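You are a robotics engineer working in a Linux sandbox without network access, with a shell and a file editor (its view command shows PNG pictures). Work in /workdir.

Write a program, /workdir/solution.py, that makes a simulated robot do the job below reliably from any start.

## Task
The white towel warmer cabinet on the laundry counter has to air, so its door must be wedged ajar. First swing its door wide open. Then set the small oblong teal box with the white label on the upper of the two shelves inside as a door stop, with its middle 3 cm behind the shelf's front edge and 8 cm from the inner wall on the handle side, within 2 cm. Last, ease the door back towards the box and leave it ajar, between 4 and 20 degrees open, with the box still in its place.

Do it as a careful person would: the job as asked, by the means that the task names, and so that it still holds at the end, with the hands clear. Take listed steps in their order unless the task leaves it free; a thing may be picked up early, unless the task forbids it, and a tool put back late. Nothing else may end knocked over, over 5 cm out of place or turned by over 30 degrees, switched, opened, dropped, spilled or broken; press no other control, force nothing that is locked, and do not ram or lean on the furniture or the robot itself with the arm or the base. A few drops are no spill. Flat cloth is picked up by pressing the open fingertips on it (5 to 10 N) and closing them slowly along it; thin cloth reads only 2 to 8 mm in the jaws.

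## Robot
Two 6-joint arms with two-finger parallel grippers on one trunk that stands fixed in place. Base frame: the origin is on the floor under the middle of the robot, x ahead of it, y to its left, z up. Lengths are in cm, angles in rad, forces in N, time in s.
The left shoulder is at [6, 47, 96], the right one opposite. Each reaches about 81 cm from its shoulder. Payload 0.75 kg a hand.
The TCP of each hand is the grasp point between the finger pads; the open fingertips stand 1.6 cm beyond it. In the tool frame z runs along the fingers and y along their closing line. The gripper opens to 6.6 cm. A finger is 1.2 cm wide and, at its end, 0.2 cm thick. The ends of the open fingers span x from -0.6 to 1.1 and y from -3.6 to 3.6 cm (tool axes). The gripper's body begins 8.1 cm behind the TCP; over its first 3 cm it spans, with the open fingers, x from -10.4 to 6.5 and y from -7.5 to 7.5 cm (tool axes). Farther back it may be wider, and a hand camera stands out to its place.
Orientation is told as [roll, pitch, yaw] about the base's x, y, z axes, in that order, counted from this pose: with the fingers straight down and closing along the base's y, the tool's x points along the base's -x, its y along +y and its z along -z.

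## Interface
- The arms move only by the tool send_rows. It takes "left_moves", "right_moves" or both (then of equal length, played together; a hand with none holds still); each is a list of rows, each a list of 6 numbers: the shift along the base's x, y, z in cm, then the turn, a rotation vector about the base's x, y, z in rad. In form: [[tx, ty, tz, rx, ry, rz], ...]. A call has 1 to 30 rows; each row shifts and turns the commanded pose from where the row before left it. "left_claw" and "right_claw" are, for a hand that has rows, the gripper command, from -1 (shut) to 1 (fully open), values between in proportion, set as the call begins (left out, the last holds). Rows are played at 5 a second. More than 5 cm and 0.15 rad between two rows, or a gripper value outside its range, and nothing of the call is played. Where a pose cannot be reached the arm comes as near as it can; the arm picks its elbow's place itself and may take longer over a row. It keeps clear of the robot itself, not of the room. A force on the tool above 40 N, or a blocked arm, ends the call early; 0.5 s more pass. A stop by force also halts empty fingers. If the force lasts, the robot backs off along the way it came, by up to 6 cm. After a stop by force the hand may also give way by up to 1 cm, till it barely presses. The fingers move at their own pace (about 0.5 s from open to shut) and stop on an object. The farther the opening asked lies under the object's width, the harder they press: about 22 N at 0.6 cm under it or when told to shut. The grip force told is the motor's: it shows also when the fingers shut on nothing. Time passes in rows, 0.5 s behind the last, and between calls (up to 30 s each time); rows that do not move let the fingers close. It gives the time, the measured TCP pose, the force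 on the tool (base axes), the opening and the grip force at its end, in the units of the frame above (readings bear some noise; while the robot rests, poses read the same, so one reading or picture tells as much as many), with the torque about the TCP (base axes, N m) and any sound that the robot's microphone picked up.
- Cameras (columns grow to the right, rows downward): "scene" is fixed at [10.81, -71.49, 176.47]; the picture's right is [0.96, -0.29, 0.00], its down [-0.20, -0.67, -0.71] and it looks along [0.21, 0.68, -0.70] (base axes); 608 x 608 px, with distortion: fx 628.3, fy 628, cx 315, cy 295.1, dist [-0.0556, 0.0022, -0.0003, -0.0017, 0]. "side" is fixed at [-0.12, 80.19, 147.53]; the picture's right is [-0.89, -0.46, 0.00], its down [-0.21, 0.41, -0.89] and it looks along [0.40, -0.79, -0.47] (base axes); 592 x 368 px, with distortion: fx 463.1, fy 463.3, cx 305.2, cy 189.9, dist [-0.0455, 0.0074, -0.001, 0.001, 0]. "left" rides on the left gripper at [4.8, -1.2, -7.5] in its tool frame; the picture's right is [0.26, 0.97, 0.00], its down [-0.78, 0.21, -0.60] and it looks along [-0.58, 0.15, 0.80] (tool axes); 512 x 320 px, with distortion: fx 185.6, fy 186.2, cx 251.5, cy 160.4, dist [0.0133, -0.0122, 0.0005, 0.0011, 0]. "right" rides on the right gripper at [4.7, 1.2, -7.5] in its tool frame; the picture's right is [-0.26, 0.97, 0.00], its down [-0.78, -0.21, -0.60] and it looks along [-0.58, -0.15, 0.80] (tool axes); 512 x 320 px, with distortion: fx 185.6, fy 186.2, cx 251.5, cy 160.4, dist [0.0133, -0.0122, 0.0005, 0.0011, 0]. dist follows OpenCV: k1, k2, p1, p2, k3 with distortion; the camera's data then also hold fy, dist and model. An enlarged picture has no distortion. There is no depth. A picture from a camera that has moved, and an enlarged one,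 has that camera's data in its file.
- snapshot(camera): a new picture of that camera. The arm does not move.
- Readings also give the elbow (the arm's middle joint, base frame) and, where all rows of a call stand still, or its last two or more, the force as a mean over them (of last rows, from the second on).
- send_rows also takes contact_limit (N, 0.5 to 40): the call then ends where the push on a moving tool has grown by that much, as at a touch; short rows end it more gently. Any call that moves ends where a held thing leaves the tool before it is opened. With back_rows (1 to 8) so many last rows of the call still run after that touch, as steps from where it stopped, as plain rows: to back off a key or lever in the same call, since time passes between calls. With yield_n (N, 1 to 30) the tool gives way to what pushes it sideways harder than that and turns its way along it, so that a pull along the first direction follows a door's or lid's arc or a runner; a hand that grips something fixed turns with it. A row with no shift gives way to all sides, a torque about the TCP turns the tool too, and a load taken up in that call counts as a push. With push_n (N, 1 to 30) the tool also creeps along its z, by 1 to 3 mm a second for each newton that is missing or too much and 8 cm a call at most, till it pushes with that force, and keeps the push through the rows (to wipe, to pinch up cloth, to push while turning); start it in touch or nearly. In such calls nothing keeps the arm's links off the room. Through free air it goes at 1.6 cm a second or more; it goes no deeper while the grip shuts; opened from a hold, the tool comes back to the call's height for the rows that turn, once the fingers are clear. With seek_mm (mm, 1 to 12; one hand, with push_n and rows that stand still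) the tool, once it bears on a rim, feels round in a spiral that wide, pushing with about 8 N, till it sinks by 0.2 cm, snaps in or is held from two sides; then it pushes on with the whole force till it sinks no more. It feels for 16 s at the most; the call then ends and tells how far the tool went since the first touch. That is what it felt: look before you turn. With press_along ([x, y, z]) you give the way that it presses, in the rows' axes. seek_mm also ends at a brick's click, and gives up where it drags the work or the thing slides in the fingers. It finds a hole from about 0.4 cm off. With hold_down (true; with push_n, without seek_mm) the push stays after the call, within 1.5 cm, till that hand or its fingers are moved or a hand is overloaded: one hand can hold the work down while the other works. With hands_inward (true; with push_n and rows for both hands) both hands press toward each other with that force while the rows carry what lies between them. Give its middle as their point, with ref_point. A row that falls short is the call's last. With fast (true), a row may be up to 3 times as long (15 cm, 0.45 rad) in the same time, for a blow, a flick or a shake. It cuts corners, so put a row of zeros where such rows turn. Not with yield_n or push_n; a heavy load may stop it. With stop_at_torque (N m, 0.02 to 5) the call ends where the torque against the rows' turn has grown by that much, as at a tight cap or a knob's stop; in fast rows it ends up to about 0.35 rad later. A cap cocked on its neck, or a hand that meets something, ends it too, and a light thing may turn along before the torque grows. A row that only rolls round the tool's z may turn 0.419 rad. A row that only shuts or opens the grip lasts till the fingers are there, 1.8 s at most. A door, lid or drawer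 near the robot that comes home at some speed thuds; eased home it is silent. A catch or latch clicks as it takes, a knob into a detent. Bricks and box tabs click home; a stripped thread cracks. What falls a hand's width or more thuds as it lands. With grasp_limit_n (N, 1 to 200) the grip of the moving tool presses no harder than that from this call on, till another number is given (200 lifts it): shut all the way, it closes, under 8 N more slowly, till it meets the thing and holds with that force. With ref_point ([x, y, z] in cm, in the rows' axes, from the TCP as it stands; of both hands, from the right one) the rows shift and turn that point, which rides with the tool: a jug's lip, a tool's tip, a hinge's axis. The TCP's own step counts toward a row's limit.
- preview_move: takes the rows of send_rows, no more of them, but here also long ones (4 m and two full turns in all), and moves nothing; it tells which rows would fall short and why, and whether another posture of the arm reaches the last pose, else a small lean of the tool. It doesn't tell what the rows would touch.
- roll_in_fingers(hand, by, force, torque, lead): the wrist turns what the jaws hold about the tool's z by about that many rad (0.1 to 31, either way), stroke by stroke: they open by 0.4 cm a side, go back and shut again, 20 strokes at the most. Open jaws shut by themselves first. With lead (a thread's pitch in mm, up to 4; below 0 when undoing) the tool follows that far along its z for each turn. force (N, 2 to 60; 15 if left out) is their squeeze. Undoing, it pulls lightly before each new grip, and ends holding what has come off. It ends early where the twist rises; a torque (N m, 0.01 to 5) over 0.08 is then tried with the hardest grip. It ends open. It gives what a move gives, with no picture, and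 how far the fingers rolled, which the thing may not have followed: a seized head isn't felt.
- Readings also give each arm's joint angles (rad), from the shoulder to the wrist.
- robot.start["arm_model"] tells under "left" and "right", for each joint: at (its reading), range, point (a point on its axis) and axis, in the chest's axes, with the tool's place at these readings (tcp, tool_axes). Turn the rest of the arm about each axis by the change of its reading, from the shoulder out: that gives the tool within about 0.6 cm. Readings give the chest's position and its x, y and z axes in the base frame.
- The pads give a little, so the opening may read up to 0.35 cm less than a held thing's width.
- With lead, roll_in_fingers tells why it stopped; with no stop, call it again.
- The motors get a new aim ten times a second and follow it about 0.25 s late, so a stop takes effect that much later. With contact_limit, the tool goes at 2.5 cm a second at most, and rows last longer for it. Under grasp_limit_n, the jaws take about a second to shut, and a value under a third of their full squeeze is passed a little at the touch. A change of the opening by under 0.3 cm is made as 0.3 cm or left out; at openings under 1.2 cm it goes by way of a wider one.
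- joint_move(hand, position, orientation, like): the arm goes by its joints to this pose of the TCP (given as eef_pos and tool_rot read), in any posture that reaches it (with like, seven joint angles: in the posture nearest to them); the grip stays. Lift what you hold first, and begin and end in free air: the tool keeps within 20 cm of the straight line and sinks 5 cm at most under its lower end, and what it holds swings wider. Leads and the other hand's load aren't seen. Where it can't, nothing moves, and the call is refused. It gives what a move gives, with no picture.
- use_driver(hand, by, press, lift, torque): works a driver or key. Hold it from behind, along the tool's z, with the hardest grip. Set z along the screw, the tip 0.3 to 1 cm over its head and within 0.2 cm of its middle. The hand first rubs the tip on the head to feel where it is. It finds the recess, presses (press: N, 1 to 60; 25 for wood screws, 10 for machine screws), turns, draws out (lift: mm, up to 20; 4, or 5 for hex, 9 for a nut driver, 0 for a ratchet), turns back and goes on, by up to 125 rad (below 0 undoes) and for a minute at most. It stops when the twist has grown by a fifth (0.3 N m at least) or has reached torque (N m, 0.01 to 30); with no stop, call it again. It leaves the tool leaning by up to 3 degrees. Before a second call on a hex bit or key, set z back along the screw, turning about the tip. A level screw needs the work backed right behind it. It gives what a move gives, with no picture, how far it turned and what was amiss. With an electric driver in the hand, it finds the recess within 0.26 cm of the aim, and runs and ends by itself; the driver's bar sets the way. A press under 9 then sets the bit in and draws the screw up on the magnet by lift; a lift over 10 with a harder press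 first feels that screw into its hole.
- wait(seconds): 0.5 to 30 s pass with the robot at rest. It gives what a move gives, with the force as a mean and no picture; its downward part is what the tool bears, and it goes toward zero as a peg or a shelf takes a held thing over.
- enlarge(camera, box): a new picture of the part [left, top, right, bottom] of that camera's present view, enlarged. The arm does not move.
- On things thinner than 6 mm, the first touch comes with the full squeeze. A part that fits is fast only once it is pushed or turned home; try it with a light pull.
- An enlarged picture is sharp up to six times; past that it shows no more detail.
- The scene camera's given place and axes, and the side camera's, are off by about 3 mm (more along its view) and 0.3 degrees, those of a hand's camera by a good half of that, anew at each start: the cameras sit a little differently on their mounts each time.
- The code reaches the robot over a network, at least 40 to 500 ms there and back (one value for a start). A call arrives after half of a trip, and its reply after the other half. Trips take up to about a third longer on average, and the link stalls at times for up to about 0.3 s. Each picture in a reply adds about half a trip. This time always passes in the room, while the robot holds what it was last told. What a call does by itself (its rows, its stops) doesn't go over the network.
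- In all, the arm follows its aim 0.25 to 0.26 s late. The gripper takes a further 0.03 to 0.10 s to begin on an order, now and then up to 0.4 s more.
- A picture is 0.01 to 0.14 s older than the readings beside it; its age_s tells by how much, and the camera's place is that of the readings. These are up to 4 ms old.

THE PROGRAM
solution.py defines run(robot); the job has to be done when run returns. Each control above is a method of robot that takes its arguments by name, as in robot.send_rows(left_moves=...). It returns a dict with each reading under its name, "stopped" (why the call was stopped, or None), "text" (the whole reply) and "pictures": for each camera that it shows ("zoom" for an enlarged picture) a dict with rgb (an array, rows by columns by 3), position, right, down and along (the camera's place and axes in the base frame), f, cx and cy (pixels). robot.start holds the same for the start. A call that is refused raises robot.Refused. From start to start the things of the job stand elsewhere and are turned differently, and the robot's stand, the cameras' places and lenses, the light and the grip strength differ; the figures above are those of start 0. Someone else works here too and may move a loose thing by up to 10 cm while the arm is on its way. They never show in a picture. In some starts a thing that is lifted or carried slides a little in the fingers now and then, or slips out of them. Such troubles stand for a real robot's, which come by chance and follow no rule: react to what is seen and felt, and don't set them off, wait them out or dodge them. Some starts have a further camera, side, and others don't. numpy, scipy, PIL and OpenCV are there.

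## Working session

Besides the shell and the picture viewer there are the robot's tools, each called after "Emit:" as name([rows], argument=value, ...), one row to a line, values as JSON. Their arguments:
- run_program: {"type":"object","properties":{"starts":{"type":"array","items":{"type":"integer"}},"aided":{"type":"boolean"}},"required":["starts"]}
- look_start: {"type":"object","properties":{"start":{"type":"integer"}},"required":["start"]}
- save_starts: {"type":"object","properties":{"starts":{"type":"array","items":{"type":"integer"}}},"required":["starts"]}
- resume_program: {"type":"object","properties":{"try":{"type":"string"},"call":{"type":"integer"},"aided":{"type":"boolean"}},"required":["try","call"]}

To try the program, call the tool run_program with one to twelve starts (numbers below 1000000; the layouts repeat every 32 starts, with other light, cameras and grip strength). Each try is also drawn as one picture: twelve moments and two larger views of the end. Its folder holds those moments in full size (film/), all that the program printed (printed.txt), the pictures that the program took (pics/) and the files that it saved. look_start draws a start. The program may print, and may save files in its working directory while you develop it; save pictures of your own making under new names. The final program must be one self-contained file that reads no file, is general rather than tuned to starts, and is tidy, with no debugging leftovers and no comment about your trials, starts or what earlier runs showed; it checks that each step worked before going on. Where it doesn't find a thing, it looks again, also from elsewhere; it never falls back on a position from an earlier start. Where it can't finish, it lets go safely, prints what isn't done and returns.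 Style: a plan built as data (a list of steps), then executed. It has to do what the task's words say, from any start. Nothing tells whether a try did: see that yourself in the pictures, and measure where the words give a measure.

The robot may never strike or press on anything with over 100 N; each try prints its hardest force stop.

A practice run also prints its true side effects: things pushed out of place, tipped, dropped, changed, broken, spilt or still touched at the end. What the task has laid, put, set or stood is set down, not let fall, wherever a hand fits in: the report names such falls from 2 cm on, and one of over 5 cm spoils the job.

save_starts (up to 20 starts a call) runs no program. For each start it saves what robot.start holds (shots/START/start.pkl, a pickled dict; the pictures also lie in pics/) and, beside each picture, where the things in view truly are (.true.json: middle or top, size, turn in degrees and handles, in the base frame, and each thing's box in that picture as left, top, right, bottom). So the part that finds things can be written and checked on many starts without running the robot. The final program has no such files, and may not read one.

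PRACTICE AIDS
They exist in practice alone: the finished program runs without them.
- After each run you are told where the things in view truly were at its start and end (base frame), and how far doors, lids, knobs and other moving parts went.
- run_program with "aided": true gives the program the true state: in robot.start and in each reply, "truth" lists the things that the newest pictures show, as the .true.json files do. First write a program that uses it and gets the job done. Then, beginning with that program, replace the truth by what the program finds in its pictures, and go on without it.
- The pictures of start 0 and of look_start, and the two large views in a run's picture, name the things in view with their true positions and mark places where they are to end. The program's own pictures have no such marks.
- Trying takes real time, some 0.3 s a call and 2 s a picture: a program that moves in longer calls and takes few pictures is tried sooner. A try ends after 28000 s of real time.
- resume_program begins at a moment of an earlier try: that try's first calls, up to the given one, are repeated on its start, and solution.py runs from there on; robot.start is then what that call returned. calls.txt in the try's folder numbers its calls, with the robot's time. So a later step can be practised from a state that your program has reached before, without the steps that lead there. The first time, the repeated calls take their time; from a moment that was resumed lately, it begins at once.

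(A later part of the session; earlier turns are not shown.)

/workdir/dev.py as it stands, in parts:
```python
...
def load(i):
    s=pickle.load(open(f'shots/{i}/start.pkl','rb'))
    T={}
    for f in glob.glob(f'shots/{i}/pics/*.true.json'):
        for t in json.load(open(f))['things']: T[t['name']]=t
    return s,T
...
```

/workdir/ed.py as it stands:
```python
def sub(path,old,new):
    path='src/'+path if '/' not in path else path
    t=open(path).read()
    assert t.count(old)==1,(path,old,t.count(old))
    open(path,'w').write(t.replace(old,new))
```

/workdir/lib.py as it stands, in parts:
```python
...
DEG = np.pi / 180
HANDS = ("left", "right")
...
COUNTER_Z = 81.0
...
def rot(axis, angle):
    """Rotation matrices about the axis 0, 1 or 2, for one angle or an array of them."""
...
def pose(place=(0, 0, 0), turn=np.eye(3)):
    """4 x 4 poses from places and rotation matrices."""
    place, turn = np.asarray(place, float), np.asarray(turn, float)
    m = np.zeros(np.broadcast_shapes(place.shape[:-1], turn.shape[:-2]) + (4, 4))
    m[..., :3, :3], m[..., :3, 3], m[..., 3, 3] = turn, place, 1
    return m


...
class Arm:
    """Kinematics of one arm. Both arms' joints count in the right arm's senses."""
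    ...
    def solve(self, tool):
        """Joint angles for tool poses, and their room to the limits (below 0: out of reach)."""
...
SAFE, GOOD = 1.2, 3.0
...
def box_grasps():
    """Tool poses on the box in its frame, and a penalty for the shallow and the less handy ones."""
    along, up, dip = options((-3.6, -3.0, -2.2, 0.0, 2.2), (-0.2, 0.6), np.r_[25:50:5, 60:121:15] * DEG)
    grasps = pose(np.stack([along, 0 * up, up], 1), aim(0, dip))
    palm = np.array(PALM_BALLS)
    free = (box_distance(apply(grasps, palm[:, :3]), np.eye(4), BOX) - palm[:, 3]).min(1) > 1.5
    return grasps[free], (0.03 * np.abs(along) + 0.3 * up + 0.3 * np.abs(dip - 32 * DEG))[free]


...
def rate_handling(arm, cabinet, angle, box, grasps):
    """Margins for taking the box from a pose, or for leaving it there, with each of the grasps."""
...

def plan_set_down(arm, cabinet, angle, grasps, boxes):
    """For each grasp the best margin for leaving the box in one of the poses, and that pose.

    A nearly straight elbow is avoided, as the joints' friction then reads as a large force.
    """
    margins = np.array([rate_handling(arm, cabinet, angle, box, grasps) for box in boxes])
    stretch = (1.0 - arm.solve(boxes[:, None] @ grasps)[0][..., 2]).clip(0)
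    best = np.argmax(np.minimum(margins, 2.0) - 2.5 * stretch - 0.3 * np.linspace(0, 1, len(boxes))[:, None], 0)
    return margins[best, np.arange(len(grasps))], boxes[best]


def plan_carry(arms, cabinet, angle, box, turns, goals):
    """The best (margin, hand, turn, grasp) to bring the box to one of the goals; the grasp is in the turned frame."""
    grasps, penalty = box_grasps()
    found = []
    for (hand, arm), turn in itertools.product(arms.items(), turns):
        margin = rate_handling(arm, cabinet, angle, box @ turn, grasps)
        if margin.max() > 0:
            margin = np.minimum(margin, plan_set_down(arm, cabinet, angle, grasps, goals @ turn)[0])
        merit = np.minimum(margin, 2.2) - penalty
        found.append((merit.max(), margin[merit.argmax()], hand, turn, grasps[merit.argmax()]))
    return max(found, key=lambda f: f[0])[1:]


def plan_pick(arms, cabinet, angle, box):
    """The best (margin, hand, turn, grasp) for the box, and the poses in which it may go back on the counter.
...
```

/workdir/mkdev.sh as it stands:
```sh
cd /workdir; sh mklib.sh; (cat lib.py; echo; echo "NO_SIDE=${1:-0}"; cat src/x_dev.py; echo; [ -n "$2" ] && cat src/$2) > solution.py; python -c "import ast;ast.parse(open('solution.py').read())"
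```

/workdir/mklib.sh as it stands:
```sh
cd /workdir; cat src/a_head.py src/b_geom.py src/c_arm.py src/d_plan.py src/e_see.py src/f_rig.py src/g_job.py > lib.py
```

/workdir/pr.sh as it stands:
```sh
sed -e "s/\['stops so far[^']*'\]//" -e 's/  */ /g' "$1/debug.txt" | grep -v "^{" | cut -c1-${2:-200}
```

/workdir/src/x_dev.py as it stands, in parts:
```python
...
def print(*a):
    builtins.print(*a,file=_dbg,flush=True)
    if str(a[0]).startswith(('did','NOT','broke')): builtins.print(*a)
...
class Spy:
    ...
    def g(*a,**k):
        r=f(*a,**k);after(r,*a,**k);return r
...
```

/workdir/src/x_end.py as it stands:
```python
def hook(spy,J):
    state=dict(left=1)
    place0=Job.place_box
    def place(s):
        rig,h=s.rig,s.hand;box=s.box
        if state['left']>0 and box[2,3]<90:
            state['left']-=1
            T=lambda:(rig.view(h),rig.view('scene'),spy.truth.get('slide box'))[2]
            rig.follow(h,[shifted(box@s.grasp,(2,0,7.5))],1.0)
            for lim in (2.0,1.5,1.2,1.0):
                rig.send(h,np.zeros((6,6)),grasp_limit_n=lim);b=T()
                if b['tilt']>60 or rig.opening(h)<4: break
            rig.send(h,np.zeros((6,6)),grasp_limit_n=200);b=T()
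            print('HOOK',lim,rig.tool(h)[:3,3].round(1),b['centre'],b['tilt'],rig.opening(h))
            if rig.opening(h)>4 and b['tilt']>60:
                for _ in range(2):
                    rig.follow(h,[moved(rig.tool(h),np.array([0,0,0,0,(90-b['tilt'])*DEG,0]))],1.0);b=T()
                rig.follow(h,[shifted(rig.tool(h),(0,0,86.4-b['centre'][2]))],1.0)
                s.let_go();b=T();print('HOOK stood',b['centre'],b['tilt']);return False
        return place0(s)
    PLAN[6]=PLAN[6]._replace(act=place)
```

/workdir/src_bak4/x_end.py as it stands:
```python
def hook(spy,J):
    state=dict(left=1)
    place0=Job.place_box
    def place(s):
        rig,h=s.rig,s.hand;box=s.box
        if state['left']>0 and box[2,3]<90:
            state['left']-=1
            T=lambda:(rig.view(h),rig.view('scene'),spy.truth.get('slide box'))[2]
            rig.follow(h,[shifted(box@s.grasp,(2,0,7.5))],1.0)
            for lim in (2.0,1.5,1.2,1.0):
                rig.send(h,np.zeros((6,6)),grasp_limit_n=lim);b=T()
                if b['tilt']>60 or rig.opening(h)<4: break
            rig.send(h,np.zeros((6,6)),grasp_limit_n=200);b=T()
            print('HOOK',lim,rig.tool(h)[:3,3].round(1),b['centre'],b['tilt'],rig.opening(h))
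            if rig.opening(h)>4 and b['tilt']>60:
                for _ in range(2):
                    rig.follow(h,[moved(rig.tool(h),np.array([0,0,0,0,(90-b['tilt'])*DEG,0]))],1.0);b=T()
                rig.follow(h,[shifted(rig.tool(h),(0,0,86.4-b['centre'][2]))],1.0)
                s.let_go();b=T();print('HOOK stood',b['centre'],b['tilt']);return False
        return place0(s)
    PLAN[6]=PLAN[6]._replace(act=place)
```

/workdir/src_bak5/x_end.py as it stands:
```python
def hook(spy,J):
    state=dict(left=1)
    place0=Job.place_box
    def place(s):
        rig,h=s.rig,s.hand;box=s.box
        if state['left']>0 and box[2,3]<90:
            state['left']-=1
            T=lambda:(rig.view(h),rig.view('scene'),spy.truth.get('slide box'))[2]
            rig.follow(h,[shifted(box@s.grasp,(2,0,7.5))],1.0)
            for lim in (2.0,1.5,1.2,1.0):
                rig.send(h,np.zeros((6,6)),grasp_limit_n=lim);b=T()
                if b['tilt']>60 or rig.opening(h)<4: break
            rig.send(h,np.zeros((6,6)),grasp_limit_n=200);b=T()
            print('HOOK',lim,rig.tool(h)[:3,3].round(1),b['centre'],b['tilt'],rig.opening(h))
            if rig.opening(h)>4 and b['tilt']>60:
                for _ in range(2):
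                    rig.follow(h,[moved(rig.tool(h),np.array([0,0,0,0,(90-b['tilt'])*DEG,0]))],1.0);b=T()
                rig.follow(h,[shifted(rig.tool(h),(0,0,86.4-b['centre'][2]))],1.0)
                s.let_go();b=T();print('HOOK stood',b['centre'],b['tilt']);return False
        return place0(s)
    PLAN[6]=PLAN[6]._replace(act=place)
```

```bash
cd /workdir; sh pr.sh runs/044_start4008 190 | sed -n '/HOOK stood/,/done: set the box/p'
```

```text
HOOK stood [56.9, -2.6, 86.5] 90
did not work: set the box on the upper shelf
 door #71 96.0 lead 70 expected 96.0 true 97.4
 search box #71 (array([57.97, -3.71, 86.14]), -22, -89) merit 249 ([56.9, -2.6, 86.5], -95.0, 90)
done: find the box
 plan pick 2.3 right [ 0. -0. -0.2] dip 45 turn 4 STAND
 #72 t143 l 11 [ 41.6 4.8 116. ] F [ 4 -8 -3] w 6.61 0.0 [ 1.2 0.3 1.5 -1.7 1.2 1.9] 
 #73 t146 l 11 [ 37.8 14.8 140.4] F [ 1 -1 -6] w 6.61 0.1 [ 1.2 0.1 1. -1.6 1.3 1.5] 
 #74 t150 r 16 [ 39. -24.6 105.3] F [-10 -12 -6] w 6.61 0.0 [ 0.9 0.2 1.5 -0.5 1.6 -0.6] 
 #75 t154 r 15 [47.8 -3.4 95.4] F [-11 -17 0] w 6.61 0.0 [ 1. 0.7 1.1 -0.8 1.1 -1.8] 
 look #76 [-0.72 -0.33 0.63] [ 2.4 -1.4 2.1] merit 53
 box #76 [57.29 -3.3 86.93] yaw 132.1 pitch 89.4 merit 111 traced 0.98 ([56.9, -2.6, 86.5], -95.0, 90)
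 #77 t157 r 3 [49.9 -2.6 94.2] F [-15 -23 -3] w 6.61 0.0 [ 1. 0.8 0.9 -0.7 1.2 -1.8] 
 look #78 [-0.2 -0.14 -0.02] [ 0.1 0.1 -0.2] merit 46
 box #78 [57.29 -3.36 87.04] yaw 136.0 pitch 89.5 merit 110 traced 1.00 ([56.9, -2.6, 86.5], -95.0, 90)
 #79 t160 r 4 [51.9 -3.2 92.2] F [-14 -18 0] w 6.61 0.1 [ 1. 0.9 0.9 -0.7 1.1 -1.9] 
 look #80 [-0.31 -0.49 -0.08] [0.8 0. 0.6] merit 41
 box #80 [57.33 -3.35 87.04] yaw 130.4 pitch 89.4 merit 101 traced 1.00 ([56.9, -2.6, 86.5], -95.0, 90)
 #81 t164 r 8 [55. -3.5 89.1] F [-19 -23 -1] w 6.61 0.1 [ 0.9 1. 0.7 -0.7 1.1 -1.9] 
 #82 t166 r 7 [57.5 -3.6 86.2] F [-21 -25 1] w 6.61 0.1 [ 0.9 1.1 0.6 -0.7 1.1 -1.9] 
 #83 t168 r 6 [57.6 -3.6 86.2] F [-10 -11 5] w 5.53 31.0 [ 0.9 1.1 0.6 -0.7 1.1 -1.9] 
 held #84 [0.24 0. 0.01] dip 44.6 -> [57.38 -3.22 87.18] yaw 72.5 pitch 89.5 merit 25 ([57.0, -2.7, 86.5], -95.0, 90)
 #85 t170 r 4 [57.6 -3.6 88.2] F [-12 -14 -6] w 5.53 31.1 [ 0.9 1.1 0.4 -0.7 1.2 -2. ] 
 held #86 [0.27 0. 0.03] dip 44.5 -> [57.45 -3.26 89.43] yaw -141.4 pitch 89.1 merit 58 ([57.0, -2.8, 88.6], -96.0, 91)
done: pick up the box
 held #87 [ 0.32 -0. 0.04] dip 44.4 -> [57.45 -3.26 89.48] yaw -137.9 pitch 89.2 merit 58 ([57.0, -2.8, 88.7], -96.0, 91)
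 #88 t176 r 18 [61.4 -9.9 90.5] F [-26 -25 -2] w 5.53 31.1 [ 0.8 1. 0.6 -0.6 1.2 -1.6] ['stopped in row 8 (right hand): the force on the tool passed its limit at 40 N (the readings are from 
 #89 t179 r 9 [61.9 -9.6 86.9] F [-4 -5 -1] w 5.53 30.7 [ 0.8 1. 0.7 -0.7 1.1 -1.6] ["stopped in row 7 (right hand): the force on the tool changed by as much as was asked; the commanded pose
 #90 t182 r 6 [61.9 -9.6 86.9] F [5 4 1] w 6.61 0.0 [ 0.8 1. 0.7 -0.7 1.1 -1.6] 
 #91 t185 r 10 [56. -8.6 92.2] F [22 23 -2] w 6.61 0.1 [ 0.8 0.8 0.9 -0.7 1.1 -1.5] 
did not work: set the box on the upper shelf
 door #93 96.0 lead 69 expected 96.0 true 97.4
 search box #93 (array([61.47, -9.97, 86.24]), -48, -89) merit 222 ([60.4, -8.9, 86.5], -104.0, 90)
done: find the box
 plan pick 2.5 right [-2.2 -0. -0.2] dip 60 turn 4 STAND
 #94 t192 r 5 [50.4 -7.1 95.1] F [14 21 -4] w 6.61 0.0 [ 1. 0.7 1.2 -1.1 1.2 -1.4] 
 look #95 [-0.33 -0.34 0.07] [-0. 0.4 -0.2] merit 54
 box #95 [60.73 -9.92 87.02] yaw 113.8 pitch 89.4 merit 125 traced 0.99 ([60.4, -8.9, 86.5], -104.0, 90)
 #96 t195 r 4 [52.7 -8.1 95.7] F [-13 -18 0] w 6.61 0.1 [ 1. 0.7 1.1 -1.1 1.2 -1.4] 
 look #97 [-0.24 -0.23 0.16] [0.1 0.2 0.1] merit 60
 box #97 [ 60.6 -10.02 87.02] yaw 131.0 pitch 89.4 merit 120 traced 1.00 ([60.4, -8.9, 86.5], -104.0, 90)
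 #98 t199 r 5 [55.4 -8.7 92.2] F [-16 -19 1] w 6.61 0.0 [ 0.9 0.8 1.1 -1.1 1.1 -1.5] 
 look #99 [-0.05 -0.24 -0.12] [ 0.2 0.2 -0.2] merit 50
 box #99 [60.56 -9.86 87.13] yaw 129.1 pitch 89.3 merit 119 traced 1.00 ([60.4, -8.9, 86.5], -104.0, 90)
 #100 t202 r 6 [58.4 -9.3 90.5] F [-18 -19 2] w 6.61 0.0 [ 0.9 0.9 1. -1.1 1.1 -1.5] 
 #101 t204 r 6 [ 61.3 -10.1 88.4] F [-21 -21 3] w 6.61 0.1 [ 0.8 1. 0.9 -1.1 1. -1.6] 
 #102 t206 r 6 [ 61.4 -10.1 88.5] F [-16 -16 4] w 5.53 31.3 [ 0.8 1. 0.9 -1.1 1. -1.6] 
 held #103 [-1.99 -0. -0.34] dip 60.3 -> [60.54 -9.84 87.19] yaw 141.1 pitch 89.1 merit 61 ([60.4, -9.0, 86.5], -104.0, 90)
 #104 t209 r 4 [ 61.4 -10.1 89.4] F [-4 -5 -7] w 5.53 31.1 [ 0.8 1. 0.8 -1.1 1.1 -1.7] 
 held #105 [-1.65 -0. -0.34] dip 60.4 -> [60.48 -9.95 88.47] yaw -154.8 pitch 87.4 merit 55 ([60.4, -9.1, 87.8], -105.0, 91)
done: pick up the box
 held #106 [-1.61 0. -0.35] dip 60.5 -> [60.47 -9.94 88.5 ] yaw -156.2 pitch 87.3 merit 55 ([60.4, -9.1, 87.8], -105.0, 91)
 #107 t216 r 16 [54.4 -7.5 93.2] F [ 9 11 -3] w 5.53 31.4 [ 0.8 0.8 0.8 -0.5 1.2 -0.8] 
 #108 t220 r 16 [49.9 -4. 91.2] F [13 12 1] w 5.53 31.2 [0.8 0.8 0.8 0.1 1.3 0.1] 
 #109 t224 r 16 [48. 0.1 93.4] F [16 12 2] w 5.53 31.1 [0.7 0.8 0.8 0.6 1.2 1. ] 
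 #110 t228 r 15 [52. 1.4 94.4] F [-7 -4 3] w 5.53 30.7 [0.6 0.9 0.9 1.1 1. 1.7] 
 #111 t229 r 2 [52. 1. 91.2] F [8 4 4] w 5.53 30.9 [0.6 0.9 1. 1.1 0.9 1.6] 
 held #112 [-1.98 -0. -0.51] dip 60.3 -> [51.81 -0.01 89.9 ] yaw 156.9 pitch 89.5 merit 60 ([51.7, 0.9, 89.0], -2.0, 90)
 #113 t232 r 3 [51.8 1.5 88.8] F [-12 -8 1] w 5.53 30.9 [0.6 0.9 1. 1.2 0.9 1.5] 
 held #114 [-2.01 0. -0.47] dip 60.5 -> [51.65 0.48 87.6 ] yaw -2.6 pitch 89.9 merit 49 ([51.4, 1.3, 86.5], -1.0, 90)
 #115 t234 r 2 [51.8 1.6 88.7] F [-10 -6 9] w 5.53 31.2 [0.6 0.9 1. 1.2 0.9 1.5] 
 #116 t235 r 2 [51.8 1.6 88.7] F [-6 -4 14] w 5.53 31.0 [0.6 0.9 1. 1.2 0.9 1.5] 
 #117 t238 r 6 [51.8 1.6 88.6] F [-6 -4 0] w 6.61 0.0 [0.6 0.9 1. 1.2 0.9 1.5] 
 #118 t241 r 10 [51.5 -6.6 88.7] F [20 11 -8] w 6.61 0.1 [0.5 0.8 1.3 1.2 1. 1.4] 
 #119 t243 r 5 [51.7 -6.4 92.6] F [ 1 0 -7] w 6.61 0.1 [0.5 0.7 1.3 1.2 1. 1.4] 
did not work: set the box on the upper shelf
 door #121 96.0 lead 66 expected 96.0 true 97.4
 search box #121 (array([52.29, 0.82, 86.41]), -61, -89) merit 260 ([51.5, 1.5, 86.5], -1.0, 90)
done: find the box
 plan pick 2.5 left [-3.6 -0. -0.2] dip 30 turn 0 flat
 #122 t250 r 10 [ 47.4 -8.4 116.2] F [ 5 1 -5] w 6.61 0.1 [0.5 0.2 1.4 1.3 0.9 1.3] 
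 #123 t252 r 9 [ 43.2 -10.2 137.6] F [ -3 -3 -10] w 6.61 0.0 [0.5 0.1 1. 1.2 0.9 1.5] 
 #124 t256 l 12 [ 47. 10.1 115. ] F [-12 16 -11] w 6.61 0.1 [ 0.9 0.4 1. -0.6 1.3 1.8] 
 #125 t259 l 12 [ 50.9 8.5 100.5] F [-22 14 -8] w 6.61 0.1 [0.6 0.7 0.8 0.3 1.4 2.2] 
 look #126 [-0.07 -0.17 0.3 ] [ 0.4 -0.2 -0.5] merit 20
 box #126 [52.39 1.09 86.23] yaw 47.3 pitch 89.1 merit 67 traced 0.97 ([51.5, 1.5, 86.5], -1.0, 90)
 #127 t262 l 6 [51.4 5.4 96. ] F [-21 16 -4] w 6.61 0.1 [0.6 0.8 0.7 0.4 1.3 2.1] 
 look #128 [ 0.32 -0.12 0.14] [-0.3 -0.6 -0.2] merit 11
 box #128 [52.34 1.06 86.29] yaw 57.4 pitch 88.9 merit 63 traced 1.00 ([51.5, 1.5, 86.5], -1.0, 90)
 #129 t266 l 4 [51.3 3.5 93.5] F [-16 14 -2] w 6.61 0.0 [0.7 0.9 0.7 0.3 1.3 2.1] 
 look #130 [-0. -0.17 0.06] [-0.4 -0.1 0. ] merit 5
 box #130 [52.37 1.16 86.27] yaw 55.5 pitch 88.9 merit 43 traced 1.00 ([51.5, 1.5, 86.5], -1.0, 90)
 #131 t269 l 5 [51.4 2.4 90.9] F [-22 19 -2] w 6.61 0.1 [0.7 0.9 0.7 0.3 1.2 2.1] 
 #132 t271 l 5 [51.2 0.9 88.7] F [-7 6 2] w 6.61 0.1 [0.7 1. 0.6 0.3 1.2 2.2] 
 #133 t273 l 6 [51.3 0.7 88.7] F [-13 11 0] w 5.53 30.9 [0.7 1. 0.6 0.3 1.2 2.2] 
 held #134 [-3.35 -0. -0.43] dip 30.4 -> [52.42 1.2 86.58] yaw 43.5 pitch 88.8 merit 32 ([51.5, 1.4, 86.5], -1.0, 90)
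 #135 t275 l 5 [51.2 0.8 92.2] F [-24 19 -5] w 5.53 30.9 [0.7 1. 0.5 0.3 1.3 2.2] 
 held #136 [-3.35 -0. -0.44] dip 30.3 -> [52.29 1.27 90.05] yaw 57.9 pitch 88.5 merit 63 ([51.4, 1.6, 90.1], -1.0, 90)
done: pick up the box
 #137 t281 l 15 [54.1 4.4 94.7] F [ 19 -21 -1] w 5.53 31.2 [ 0.8 0.7 1. -0.4 0.9 1.7] 
 #138 t284 l 14 [ 55.5 12.6 104.1] F [ 14 -14 -1] w 5.53 31.0 [ 0.8 0.4 1.4 -0.9 0.6 1.1] 
 #139 t286 l 2 [ 55. 13.4 105.6] F [ 14 -14 0] w 5.53 30.7 [ 0.8 0.3 1.5 -1.1 0.6 1.2] 
 held #140 [-3.28 0. -0.43] dip 30.5 -> [ 59.38 13.64 105.92] yaw -10.7 pitch -0.3 merit 43 ([58.4, 14.3, 105.7], -99.0, 1)
 #141 t290 l 14 [ 67.6 13.3 106.7] F [-21 16 -7] w 5.53 31.1 [ 0.6 0.7 0.9 -0.7 0.6 0.7] 
 held #142 [-3.28 0. -0.44] dip 30.4 -> [ 72.11 13.25 107.49] yaw -11.3 pitch -1.4 merit 43 ([71.1, 14.1, 106.9], -100.0, 1)
 #143 t293 l 2 [ 68.4 13.2 105.2] F [-23 17 -7] w 5.53 31.3 [ 0.6 0.8 0.8 -0.6 0.7 0.7] 
 #144 t294 l 2 [ 68.4 13.3 103.6] F [ 12 -10 5] w 5.53 30.6 [ 0.6 0.7 0.8 -0.7 0.6 0.7] 
 held #145 [-3.32 0. -0.41] dip 31.1 -> [ 72.96 13.28 104.2 ] yaw -10.8 pitch -0.3 merit 43 ([71.8, 14.1, 103.6], -99.0, 1)
 #146 t296 l 1 [ 68.4 13.3 103.4] F [ 19 -14 8] w 5.53 31.2 [ 0.6 0.7 0.9 -0.7 0.6 0.8] 
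 #147 t297 l 1 [ 68.3 13.3 103.4] F [ 16 -11 10] w 5.53 31.1 [ 0.6 0.7 0.9 -0.7 0.6 0.8] 
 #148 t299 l 6 [ 68.1 13.3 102.8] F [ 3 -1 3] w 6.61 0.1 [ 0.6 0.7 0.9 -0.7 0.6 0.8] 
 #149 t302 l 9 [ 60.9 14.5 105.5] F [ 17 -12 -1] w 6.61 0.0 [ 0.7 0.5 1.3 -0.8 0.6 0.9] 
done: set the box on the upper shelf
```

```bash
cd /workdir; sh pr.sh runs/044_start4000 190 | sed -n '/HOOK stood/,/search box #103/p'; sh pr.sh runs/044_start4005 190 | sed -n '/HOOK stood/,/search box #102/p'
```

```text
HOOK stood [46.6, -1.3, 86.5] 90
did not work: set the box on the upper shelf
 door #77 96.0 lead 71 expected 96.0 true 96.5
 search box #77 (array([46.85, -0.8 , 86.27]), -4, -90) merit 131 ([46.6, -1.3, 86.5], -95.0, 90)
done: find the box
 plan pick 4.0 left [ 0. -0. -0.2] dip 45 turn 6 STAND
 #78 t172 l 16 [34.8 11. 90.2] F [ 3 -6 -7] w 6.61 0.0 [ 1.1 0.5 1.4 -0.4 1.4 2.1] ['the left forearm leant on something, up to 21 N']
 #79 t176 l 15 [46.6 8.3 97.9] F [-6 3 3] w 6.61 0.0 [0.5 0.5 1.4 0.9 1. 1.7] 
 look #80 [-0.02 0.05 0.21] [-0.4 -0.2 0. ] merit 8
 box #80 [46.66 -0.94 85.94] yaw 84.1 pitch 89.2 merit 101 traced 0.98 ([46.6, -1.3, 86.5], -95.0, 90)
 #81 t180 l 4 [48.4 6.8 95. ] F [-15 9 0] w 6.61 0.0 [0.5 0.6 1.3 0.9 1. 1.7] 
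 look #82 [ 0.06 -0.09 0.1 ] [-0.3 -0.2 -0.5] merit 12
 box #82 [46.65 -0.98 85.97] yaw 82.8 pitch 89.2 merit 98 traced 0.94 ([46.6, -1.3, 86.5], -95.0, 90)
 #83 t184 l 3 [48. 4.7 93.1] F [-15 10 0] w 6.61 0.0 [0.6 0.6 1.3 0.9 1. 1.7] 
 look #84 [ 0.01 -0.13 0.18] [-0.4 -0.1 -0.5] merit 3
 box #84 [46.64 -0.86 86.02] yaw 82.7 pitch 89.1 merit 85 traced 0.88 ([46.6, -1.3, 86.5], -95.0, 90)
 #85 t188 l 7 [47.9 1.8 90.1] F [-15 11 2] w 6.61 0.2 [0.6 0.7 1.2 0.9 0.9 1.7] 
 #86 t190 l 7 [47.6 -1. 87.1] F [-15 12 3] w 6.61 0.1 [0.7 0.8 1.1 0.9 0.9 1.7] 
 #87 t193 l 6 [47.6 -1.1 87. ] F [-13 11 3] w 5.46 25.2 [0.7 0.8 1.1 0.9 0.8 1.7] 
 held #88 [-1.59 -0. -1.03] dip 44.8 -> [46.64 -0.19 84.38] yaw 61.5 pitch 89.3 merit 22 ([46.5, -1.4, 86.5], -95.0, 90)
 #89 t196 l 5 [47.3 -1. 88.1] F [ 0 0 -10] w 5.46 25.4 [0.7 0.8 1.1 0.9 0.9 1.8] 
 held #90 [-1.52 0. -1.03] dip 44.8 -> [46.37 0.05 85.57] yaw 125.4 pitch 87.1 merit 67 ([46.3, -1.2, 87.6], -95.0, 92)
done: pick up the box
 held #91 [-1.42 0. -1.01] dip 44.8 -> [46.37 0.03 85.67] yaw 126.0 pitch 87.1 merit 67 ([46.3, -1.3, 87.7], -95.0, 92)
 #92 t204 l 19 [44.6 4.6 91.4] F [ 4 -4 -8] w 5.49 24.7 [0.7 0.7 1. 0.4 1.3 0.7] 
 #93 t209 l 19 [47.4 11.6 94.3] F [ 2 -2 -1] w 5.49 24.4 [ 0.8 0.7 0.9 -0.1 1.5 -0.5] 
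 #94 t214 l 18 [47.2 10.2 94. ] F [ 4 -7 3] w 5.49 25.0 [ 1. 0.7 1. -0.7 1.5 -1.5] 
 #95 t216 l 2 [46.9 10.4 90. ] F [ 7 -12 -1] w 5.49 24.9 [ 1. 0.7 1.1 -0.7 1.3 -1.4] 
 #96 t217 l 1 [46.9 10.6 89.5] F [ 14 -20 -4] w 5.49 25.3 [ 1. 0.7 1.2 -0.7 1.3 -1.4] 
 #97 t218 l 2 [46.8 10.6 90.6] F [ 0 0 -8] w 5.49 25.2 [ 1. 0.7 1.2 -0.7 1.3 -1.4] 
 held #98 [-5.08 0. -2.37] dip 36.4 -> [45.73 9.26 86.3 ] yaw 33.4 pitch 81.7 merit 44 ([46.6, 9.3, 90.0], 30.0, 93)
 #99 t225 l 9 [47.6 10.1 86.6] F [ 4 -6 -1] w 5.46 25.3 [ 1. 0.8 1.2 -0.8 1.2 -1.3] ["stopped in row 9 (left hand): the force on the tool changed by as much as was asked; the commanded pose 
 #100 t227 l 6 [47.5 10.2 86.6] F [ 6 -10 -1] w 6.58 0.0 [ 1. 0.8 1.2 -0.8 1.2 -1.3] 
 #101 t230 l 10 [41.9 7.4 91.4] F [ 1 0 -8] w 6.58 0.1 [ 1.1 0.7 1.2 -0.7 1.4 -1.3] 
did not work: set the box on the upper shelf
 door #103 96.0 lead 75 expected 96.0 true 96.5
 search box #103 (array([47.06, 9.21, 86.5 ]), -11, -90) merit 151 ([47.0, 8.5, 86.5], 28.0, 90)
HOOK stood [47.7, -3.6, 86.5] 90
did not work: set the box on the upper shelf
 door #71 96.0 lead 39 expected 96.0 true 97.3
 search box #71 (array([47.96, -3.07, 86.42]), -9, -90) merit 252 ([47.7, -3.6, 86.5], -96.0, 90)
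done: find the box
 plan pick 3.1 left [ 0. -0. -0.2] dip 45 turn 6 STAND
 #72 t135 l 12 [42.3 0.8 96.6] F [ 2 -2 -7] w 6.59 0.1 [ 1. 0.6 1.1 -0.2 1.1 1.8] 
 #73 t138 l 11 [48.5 5.6 98.4] F [ 5 -4 5] w 6.59 0.1 [0.6 0.6 1.1 0.7 1.1 1.8] 
 look #74 [-0.26 -0.33 0.56] [ 0.3 -0.6 -0.1] merit 13
 box #74 [47.95 -2.83 86.05] yaw 63.5 pitch 89.0 merit 85 traced 0.99 ([47.7, -3.6, 86.5], -96.0, 90)
 #75 t142 l 5 [48.4 4.2 93.6] F [-7 5 3] w 6.59 0.2 [0.6 0.7 1.1 0.8 1.1 1.7] 
 look #76 [ 0.08 -0.22 0.2 ] [ 0. -0.4 -0.2] merit 6
 box #76 [47.89 -2.88 86.22] yaw 102.3 pitch 89.1 merit 80 traced 0.85 ([47.7, -3.6, 86.5], -96.0, 90)
 #77 t145 l 4 [48.2 1.8 91.4] F [-18 15 1] w 6.59 0.1 [0.6 0.8 1. 0.8 1.1 1.8] 
 look #78 [-0.18 -0.06 -0.18] [ 0.1 0.6 -0. ] merit 5
 box #78 [47.9 -2.79 86.23] yaw 91.8 pitch 89.0 merit 69 traced 1.00 ([47.7, -3.6, 86.5], -96.0, 90)
 #79 t147 l 1 [48.5 1.6 91.5] F [-2 3 1] w 6.59 0.0 [0.6 0.8 1. 0.8 1. 1.8] 
 look #80 [-0.27 0.19 -0.12] [0.1 0.3 0.9] merit 4
 box #80 [47.92 -2.8 86.35] yaw 81.5 pitch 88.9 merit 74 traced 1.00 ([47.7, -3.6, 86.5], -96.0, 90)
 #81 t151 l 7 [47.9 -0.9 89.3] F [-12 10 3] w 6.59 0.1 [0.7 0.8 1. 0.8 1. 1.8] 
 #82 t153 l 8 [47.6 -3.9 85.9] F [-21 19 2] w 6.59 0.0 [0.7 1. 0.9 0.7 1. 1.8] 
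 #83 t155 l 6 [47.8 -4. 85.9] F [1 1 3] w 5.44 26.8 [0.7 1. 0.9 0.7 1. 1.8] 
 held #84 [-0.99 0. -0.65] dip 44.8 -> [48.01 -2.44 85.33] yaw 56.5 pitch 88.8 merit 22 ([48.0, -3.6, 86.5], -95.0, 90)
 #85 t157 l 4 [47.5 -3.7 86.6] F [-3 2 -9] w 5.44 26.8 [0.7 1. 0.8 0.7 1. 1.9] 
 held #86 [-0.93 -0. -0.68] dip 44.6 -> [47.62 -2.08 86. ] yaw 121.4 pitch 86.8 merit 68 ([47.7, -3.4, 87.2], -95.0, 92)
done: pick up the box
 held #87 [-0.8 0. -0.65] dip 44.5 -> [47.62 -2.11 86.13] yaw 122.7 pitch 86.9 merit 67 ([47.7, -3.4, 87.4], -95.0, 92)
 #88 t164 l 19 [29.8 2.3 91.6] F [ 15 -19 -4] w 5.44 27.4 [0.9 0.6 1.2 0.5 1.4 0.7] 
 #89 t169 l 19 [32.1 8.1 93. ] F [ 2 -3 -8] w 5.44 26.9 [ 0.9 0.5 1.2 0.1 1.5 -0.6] 
 #90 t173 l 19 [47.1 8.6 94.8] F [-15 22 -3] w 5.44 26.9 [ 1. 0.8 0.9 -0.8 1.5 -1.5] 
 #91 t174 l 2 [46.8 8.5 90.1] F [ 13 -22 -4] w 5.44 27.0 [ 1. 0.8 1.1 -0.8 1.4 -1.4] 
 #92 t176 l 2 [46.9 8.8 90.9] F [ 12 -21 -5] w 5.44 27.3 [ 1. 0.8 1.1 -0.8 1.3 -1.4] 
 held #93 [-0.93 -0. -0.6 ] dip 44.3 -> [46.18 9.4 89.81] yaw 102.4 pitch 89.8 merit 38 ([46.4, 8.7, 90.9], 30.0, 90)
 #94 t178 l 3 [46.8 8.9 89.8] F [ 8 -13 0] w 5.44 26.8 [ 1. 0.8 1.1 -0.8 1.3 -1.4] 
 held #95 [-0.98 -0. -0.56] dip 44.2 -> [46.09 9.49 88.71] yaw -61.5 pitch 89.1 merit 38 ([46.3, 8.8, 89.8], 30.0, 92)
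 #96 t180 l 2 [46.9 8.8 89.6] F [ 4 -6 4] w 5.44 27.0 [ 1. 0.8 1.1 -0.8 1.3 -1.3] 
 #97 t181 l 2 [46.8 9. 88.1] F [-10 18 1] w 5.44 27.0 [ 1. 0.8 1.2 -0.8 1.3 -1.4] 
 #98 t182 l 1 [46.7 8.9 87.3] F [-12 20 1] w 5.44 26.8 [ 1. 0.8 1.1 -0.8 1.3 -1.3] 
 #99 t185 l 6 [46.7 8.9 87.2] F [ 2 -1 0] w 6.59 0.1 [ 1. 0.8 1.1 -0.8 1.3 -1.3] 
 #100 t187 l 10 [41.4 5.7 91.7] F [ 0 4 -8] w 6.59 0.1 [ 1.1 0.8 1.1 -0.8 1.5 -1.4] 
did not work: set the box on the upper shelf
 door #102 96.0 lead 44 expected 96.0 true 97.3
 search box #102 (array([46.3 , 9.21, 86.43]), -18, -90) merit 219 ([46.1, 8.7, 86.5], 30.0, 90)
```

```bash
cd /workdir; sh pr.sh runs/044_start4000 190 | sed -n '52,72p'; grep -l "leant" runs/*/debug.txt | tr '\n' ' '; echo; grep -h "leant" runs/03[3-9]*/debug.txt runs/04*/debug.txt | cut -c1-220; python show.py runs/044_start4000 76 77 raw
```

```text
 held #49 [-2.64 -0. -0.39] dip 29.9 -> [44.65 -0.24 83.92] yaw -0.7 pitch -0.6 merit 26 ([44.0, -0.8, 83.8], -90.0, 0)
 #50 t124 l 4 [42.3 1.5 83.9] F [ 2 -4 -10] w 5.54 25.1 [ 1.2 0.8 1.4 -1.2 1. 1.9] 
 held #51 [-2.63 -0. -0.4 ] dip 30.4 -> [44.51 0.05 85.32] yaw -0.7 pitch 0.0 merit 55 ([43.9, -0.5, 85.2], -90.0, 2)
done: pick up the box
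 #52 t128 l 7 [44.6 0.8 89.4] F [ -1 0 -10] w 5.54 24.8 [ 1.1 0.7 1.3 -1.1 1. 1.8] 
 #53 t130 l 6 [44.7 0.8 89.6] F [ 2 -6 -9] w 5.6 3.0 [ 1.1 0.7 1.3 -1.1 1. 1.8] 
 #56 t134 l 6 [44.7 0.8 89.8] F [ 4 -7 -8] w 5.6 2.6 [ 1.1 0.7 1.3 -1.1 1. 1.8] 
 #59 t137 l 6 [44.8 0.8 89.9] F [ 0 2 -7] w 5.54 23.7 [ 1.1 0.7 1.3 -1.1 1. 1.8] 
HOOK 1.5 [44.4 -0.4 91. ] [44.3, -1.1, 88.1] 132 5.54
 #62 t142 l 10 [45.7 1.2 92.1] F [ 3 -2 4] w 5.54 23.7 [ 1.2 0.8 1.4 -1.6 1.2 2.2] 
 #63 t145 l 9 [45.8 1.5 91.8] F [-7 15 6] w 5.54 24.1 [ 1.2 1. 1.3 -1.9 1.4 2.4] 
 #66 t148 l 1 [45.9 1.5 91.8] F [-2 4 1] w 5.54 23.4 [ 1.2 1. 1.3 -1.9 1.4 2.4] 
 #69 t151 l 5 [45.8 1.8 88.1] F [-6 16 10] w 5.54 23.9 [ 1.2 1. 1.3 -1.9 1.4 2.4] 
 #70 t154 l 6 [45.8 1.8 88.1] F [-5 10 8] w 6.61 0.0 [ 1.2 1. 1.3 -1.9 1.4 2.4] 
 #71 t156 l 10 [40.6 2.6 86.3] F [ 12 -16 -6] w 6.61 0.0 [ 1.3 1. 1.4 -1.9 1.5 2.5] ['the left forearm leant on something, up to 14 N']
 #72 t157 l 4 [40.6 2.6 86.3] F [ 11 -12 -5] w 6.61 0.1 [ 1.3 1. 1.4 -1.9 1.5 2.5] ['the left forearm leant on something, up to 12 N']
 #73 t159 l 4 [40.6 2.6 86.3] F [ 11 -12 -4] w 6.61 0.1 [ 1.3 1. 1.4 -1.9 1.5 2.5] ['the left forearm leant on something, up to 12 N']
HOOK stood [46.6, -1.3, 86.5] 90
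did not work: set the box on the upper shelf
 door #77 96.0 lead 71 expected 96.0 true 96.5
 search box #77 (array([46.85, -0.8 , 86.27]), -4, -90) merit 131 ([46.6, -1.3, 86.5], -95.0, 90)
runs/044_start4000/debug.txt 
   #71 t156 l 10 [40.6  2.6 86.3] F [ 12 -16  -6] w 6.61 0.0 [ 1.3  1.   1.4 -1.9  1.5  2.5] ['the left forearm leant on something, up to 14 N']
   #72 t157 l 4 [40.6  2.6 86.3] F [ 11 -12  -5] w 6.61 0.1 [ 1.3  1.   1.4 -1.9  1.5  2.5] ['the left forearm leant on something, up to 12 N']
   #73 t159 l 4 [40.6  2.6 86.3] F [ 11 -12  -4] w 6.61 0.1 [ 1.3  1.   1.4 -1.9  1.5  2.5] ['the left forearm leant on something, up to 12 N']
   #78 t172 l 16 [34.8 11.  90.2] F [ 3 -6 -7] w 6.61 0.0 [ 1.1  0.5  1.4 -0.4  1.4  2.1] ['the left forearm leant on something, up to 21 N']grep: runs/03[3-9]*/debug.txt: No such file or directory
```

View /workdir/v/show.png

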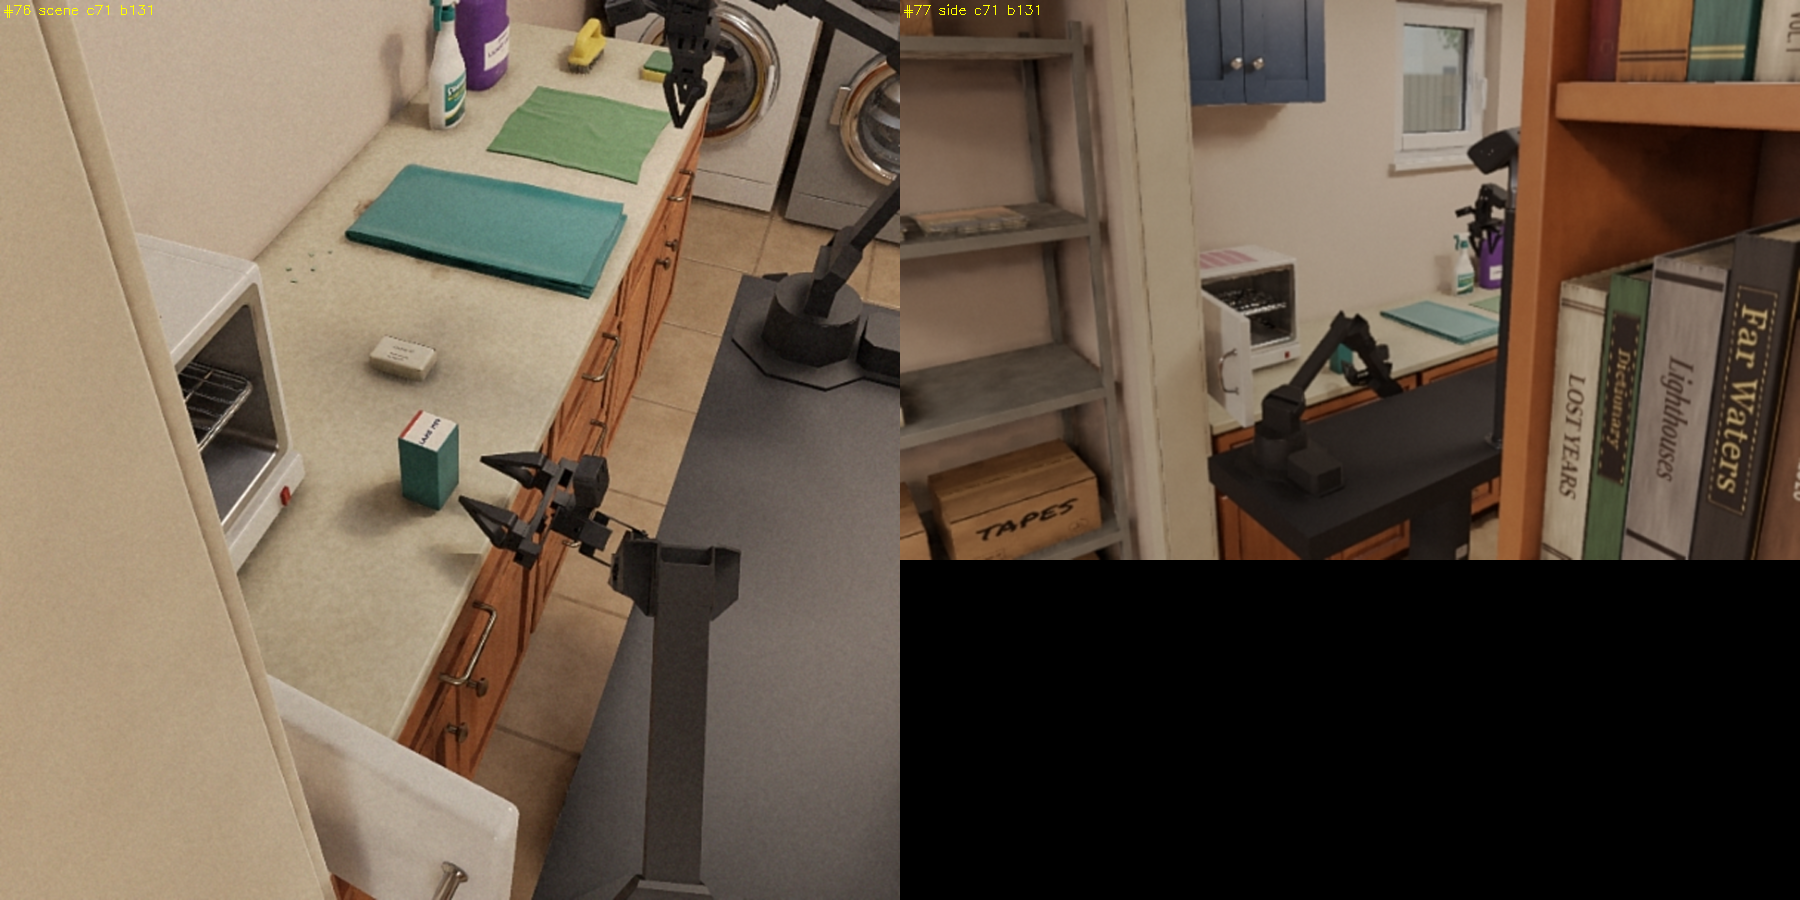

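```bash
cd /workdir; cp lib.py lib_prev.py; cat > e3.py <<'EOF'
from ed import sub
sub('src/d_plan.py','''    """Tool poses on the box in its frame, and a penalty for the shallow and the less handy ones."""''','''    """Tool poses on the box in its frame, and a penalty for those that hold or show it less well."""''')
sub('src/d_plan.py','''(0.03 * np.abs(along) + 0.3 * up''','''(0.03 * np.abs(along + 2.2) + 0.3 * up''')
sub('src/d_plan.py','''def plan_set_down(arm, cabinet, angle, grasps, boxes):
    """For each grasp the best margin for leaving the box in one of the poses, and that pose.

    A nearly straight elbow is avoided, as the joints' friction then reads as a large force.
    """
    margins = np.array([rate_handling(arm, cabinet, angle, box, grasps) for box in boxes])
    stretch = (1.0 - arm.solve(boxes[:, None] @ grasps)[0][..., 2]).clip(0)
    best = np.argmax(np.minimum(margins, 2.0) - 2.5 * stretch - 0.3 * np.linspace(0, 1, len(boxes))[:, None], 0)
''','''def stretch(arm, tools):
    """A penalty for a nearly straight elbow, at which the joints' friction reads as a large force."""
    return (1.0 - arm.solve(tools)[0][..., 2]).clip(0)


def plan_set_down(arm, cabinet, angle, grasps, boxes):
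    """For each grasp the best margin for leaving the box in one of the poses, and that pose."""
    margins = np.array([rate_handling(arm, cabinet, angle, box, grasps) for box in boxes])
    penalty = 2.5 * stretch(arm, boxes[:, None] @ grasps) + 0.3 * np.linspace(0, 1, len(boxes))[:, None]
    best = np.argmax(np.minimum(margins, 2.0) - penalty, 0)
''')
sub('src/d_plan.py','''        merit = np.minimum(margin, 2.2) - penalty
        found.append((merit.max(), margin[merit.argmax()], hand, turn,''','''        merit = np.minimum(margin, 2.2) - penalty - stretch(arm, box @ turn @ grasps)
        found.append((merit.max(), margin[merit.argmax()], hand, turn,''')
EOF
python e3.py; sh mklib.sh
cat > q6.py <<'EOF'
import lib,dev,sys,time,importlib
import solution_v3_12of12 as old
from lib import *
from collections import Counter
start=dev.load(0)[0]
arms={h:Arm(h,start) for h in HANDS}
rng=np.random.default_rng(1);C=Counter()
def d(g): return 'd%.0f a%.1f u%.1f'%(np.arctan2(-g[2,2],g[0,2])/DEG,g[0,3],g[2,3])
for xy in ((59.9,44.8),(64.9,44.8),(59.9,19.8),(64.9,14.8)):
    cab=pose((*xy,0));print(xy)
    for k in range(45):
        r=0 if k<10 else rng.uniform(3,10);a=rng.uniform(0,7)
        uv=np.array([rng.uniform(-16.6,-14),rng.uniform(-48.5,-45)])+r*np.array([np.cos(a),np.sin(a)])
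        if uv[0]<-20: continue
        box=cab@pose((*uv,COUNTER_Z+2.75),rot(2,rng.normal(0,1 if k<10 else 8)*DEG))
        m0,h0,b0,g0=old.plan_pick(arms,cab,96*DEG,box)
        (m,h,turn,g),rests=plan_pick(arms,cab,96*DEG,box)
        same=h==h0 and np.allclose(b0@g0,box@turn@g);C[(k<10,same)]+=1
        if not same or m<SAFE: print('  ',k<10,uv.round(1),'old',h0[0],'%.1f'%m0,d(g0),'q3 %.2f'%arms[h0].solve(b0@g0)[0][2],'| new',h[0],'%.1f'%m,d(g),'q3 %.2f'%arms[h].solve(box@turn@g)[0][2])
print(C)
EOF
python q6.py; python q5.py | awk '{print}' | grep -c SHELF;  python q5.py | grep -v "a-[23]\.[026] SHELF [0-9.]*s$"
```

```text
(59.9, 44.8)
   False [-13.9 -56.5] old r 2.9 d45 a0.0 u-0.2 q3 1.78 | new r 2.2 d35 a-3.0 u-0.2 q3 1.93
   False [-12.9 -52.3] old r 2.9 d45 a0.0 u-0.2 q3 1.59 | new r 2.3 d40 a-3.0 u-0.2 q3 1.73
   False [-14.8 -55.4] old l 1.3 d35 a-3.6 u0.6 q3 0.68 | new l 1.3 d30 a-3.6 u0.6 q3 0.73
   False [-11.4 -55.8] old r 2.9 d45 a0.0 u-0.2 q3 1.57 | new r 2.9 d45 a-2.2 u-0.2 q3 1.62
(64.9, 44.8)
   False [-19.9 -53.7] old r 2.9 d45 a0.0 u-0.2 q3 1.67 | new r 2.4 d35 a-3.0 u-0.2 q3 1.81
   False [-10.2 -49.1] old r 2.9 d45 a0.0 u-0.2 q3 1.11 | new r 2.9 d45 a-2.2 u-0.2 q3 1.21
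   False [-15.  -57.3] old r 2.9 d45 a0.0 u-0.2 q3 1.65 | new r 2.4 d35 a-3.0 u-0.2 q3 1.81
   False [-16.7 -57.8] old r 2.9 d45 a0.0 u-0.2 q3 1.64 | new r 2.4 d35 a-3.0 u-0.2 q3 1.77
   False [-16.8 -56.4] old r 2.9 d45 a0.0 u-0.2 q3 1.60 | new r 2.4 d35 a-3.0 u-0.2 q3 1.72
   False [ -8.6 -48.6] old r 2.9 d45 a0.0 u-0.2 q3 1.02 | new r 2.9 d45 a-2.2 u-0.2 q3 1.14
(59.9, 19.8)
   False [-17.1 -52.8] old r 4.6 d75 a0.0 u-0.2 q3 2.11 | new r 4.3 d75 a-2.2 u-0.2 q3 2.19
(64.9, 14.8)
   False [-19.5 -47.5] old r 5.0 d75 a0.0 u-0.2 q3 2.01 | new r 4.6 d75 a-2.2 u-0.2 q3 2.10
   False [-13.1 -53.8] old r 5.8 d75 a0.0 u-0.2 q3 1.81 | new r 5.4 d75 a-2.2 u-0.2 q3 1.91
   False [-14.5 -53.2] old r 5.5 d75 a0.0 u-0.2 q3 1.87 | new r 5.1 d75 a-2.2 u-0.2 q3 1.96
   False [-11.3 -51.4] old r 6.2 d75 a0.0 u-0.2 q3 1.71 | new r 5.8 d75 a-2.2 u-0.2 q3 1.81
   False [-17.8 -52. ] old r 5.0 d75 a0.0 u-0.2 q3 2.00 | new r 4.7 d75 a-2.2 u-0.2 q3 2.09
   False [-12.4 -53.9] old r 5.9 d75 a0.0 u-0.2 q3 1.78 | new r 5.5 d75 a-2.2 u-0.2 q3 1.88
Counter({(False, True): 99, (True, True): 40, (False, False): 17})
78
(59.9, 44.8)
(64.9, 44.8)
   (-5, -34) -25 l -0.3 t4 d 35 a-2.2 FAIL 1.7s
(59.9, 19.8)
(64.9, 14.8)
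   (-5, -34) 25 r -1.0 t4 d 60 a-2.2 FAIL 2.0s
```

```bash
cd /workdir; sh mkdev.sh 0 x_end.py; df -h . | tail -1
```

```text
/dev/vda        252G  6.3G   75G   8% /
```

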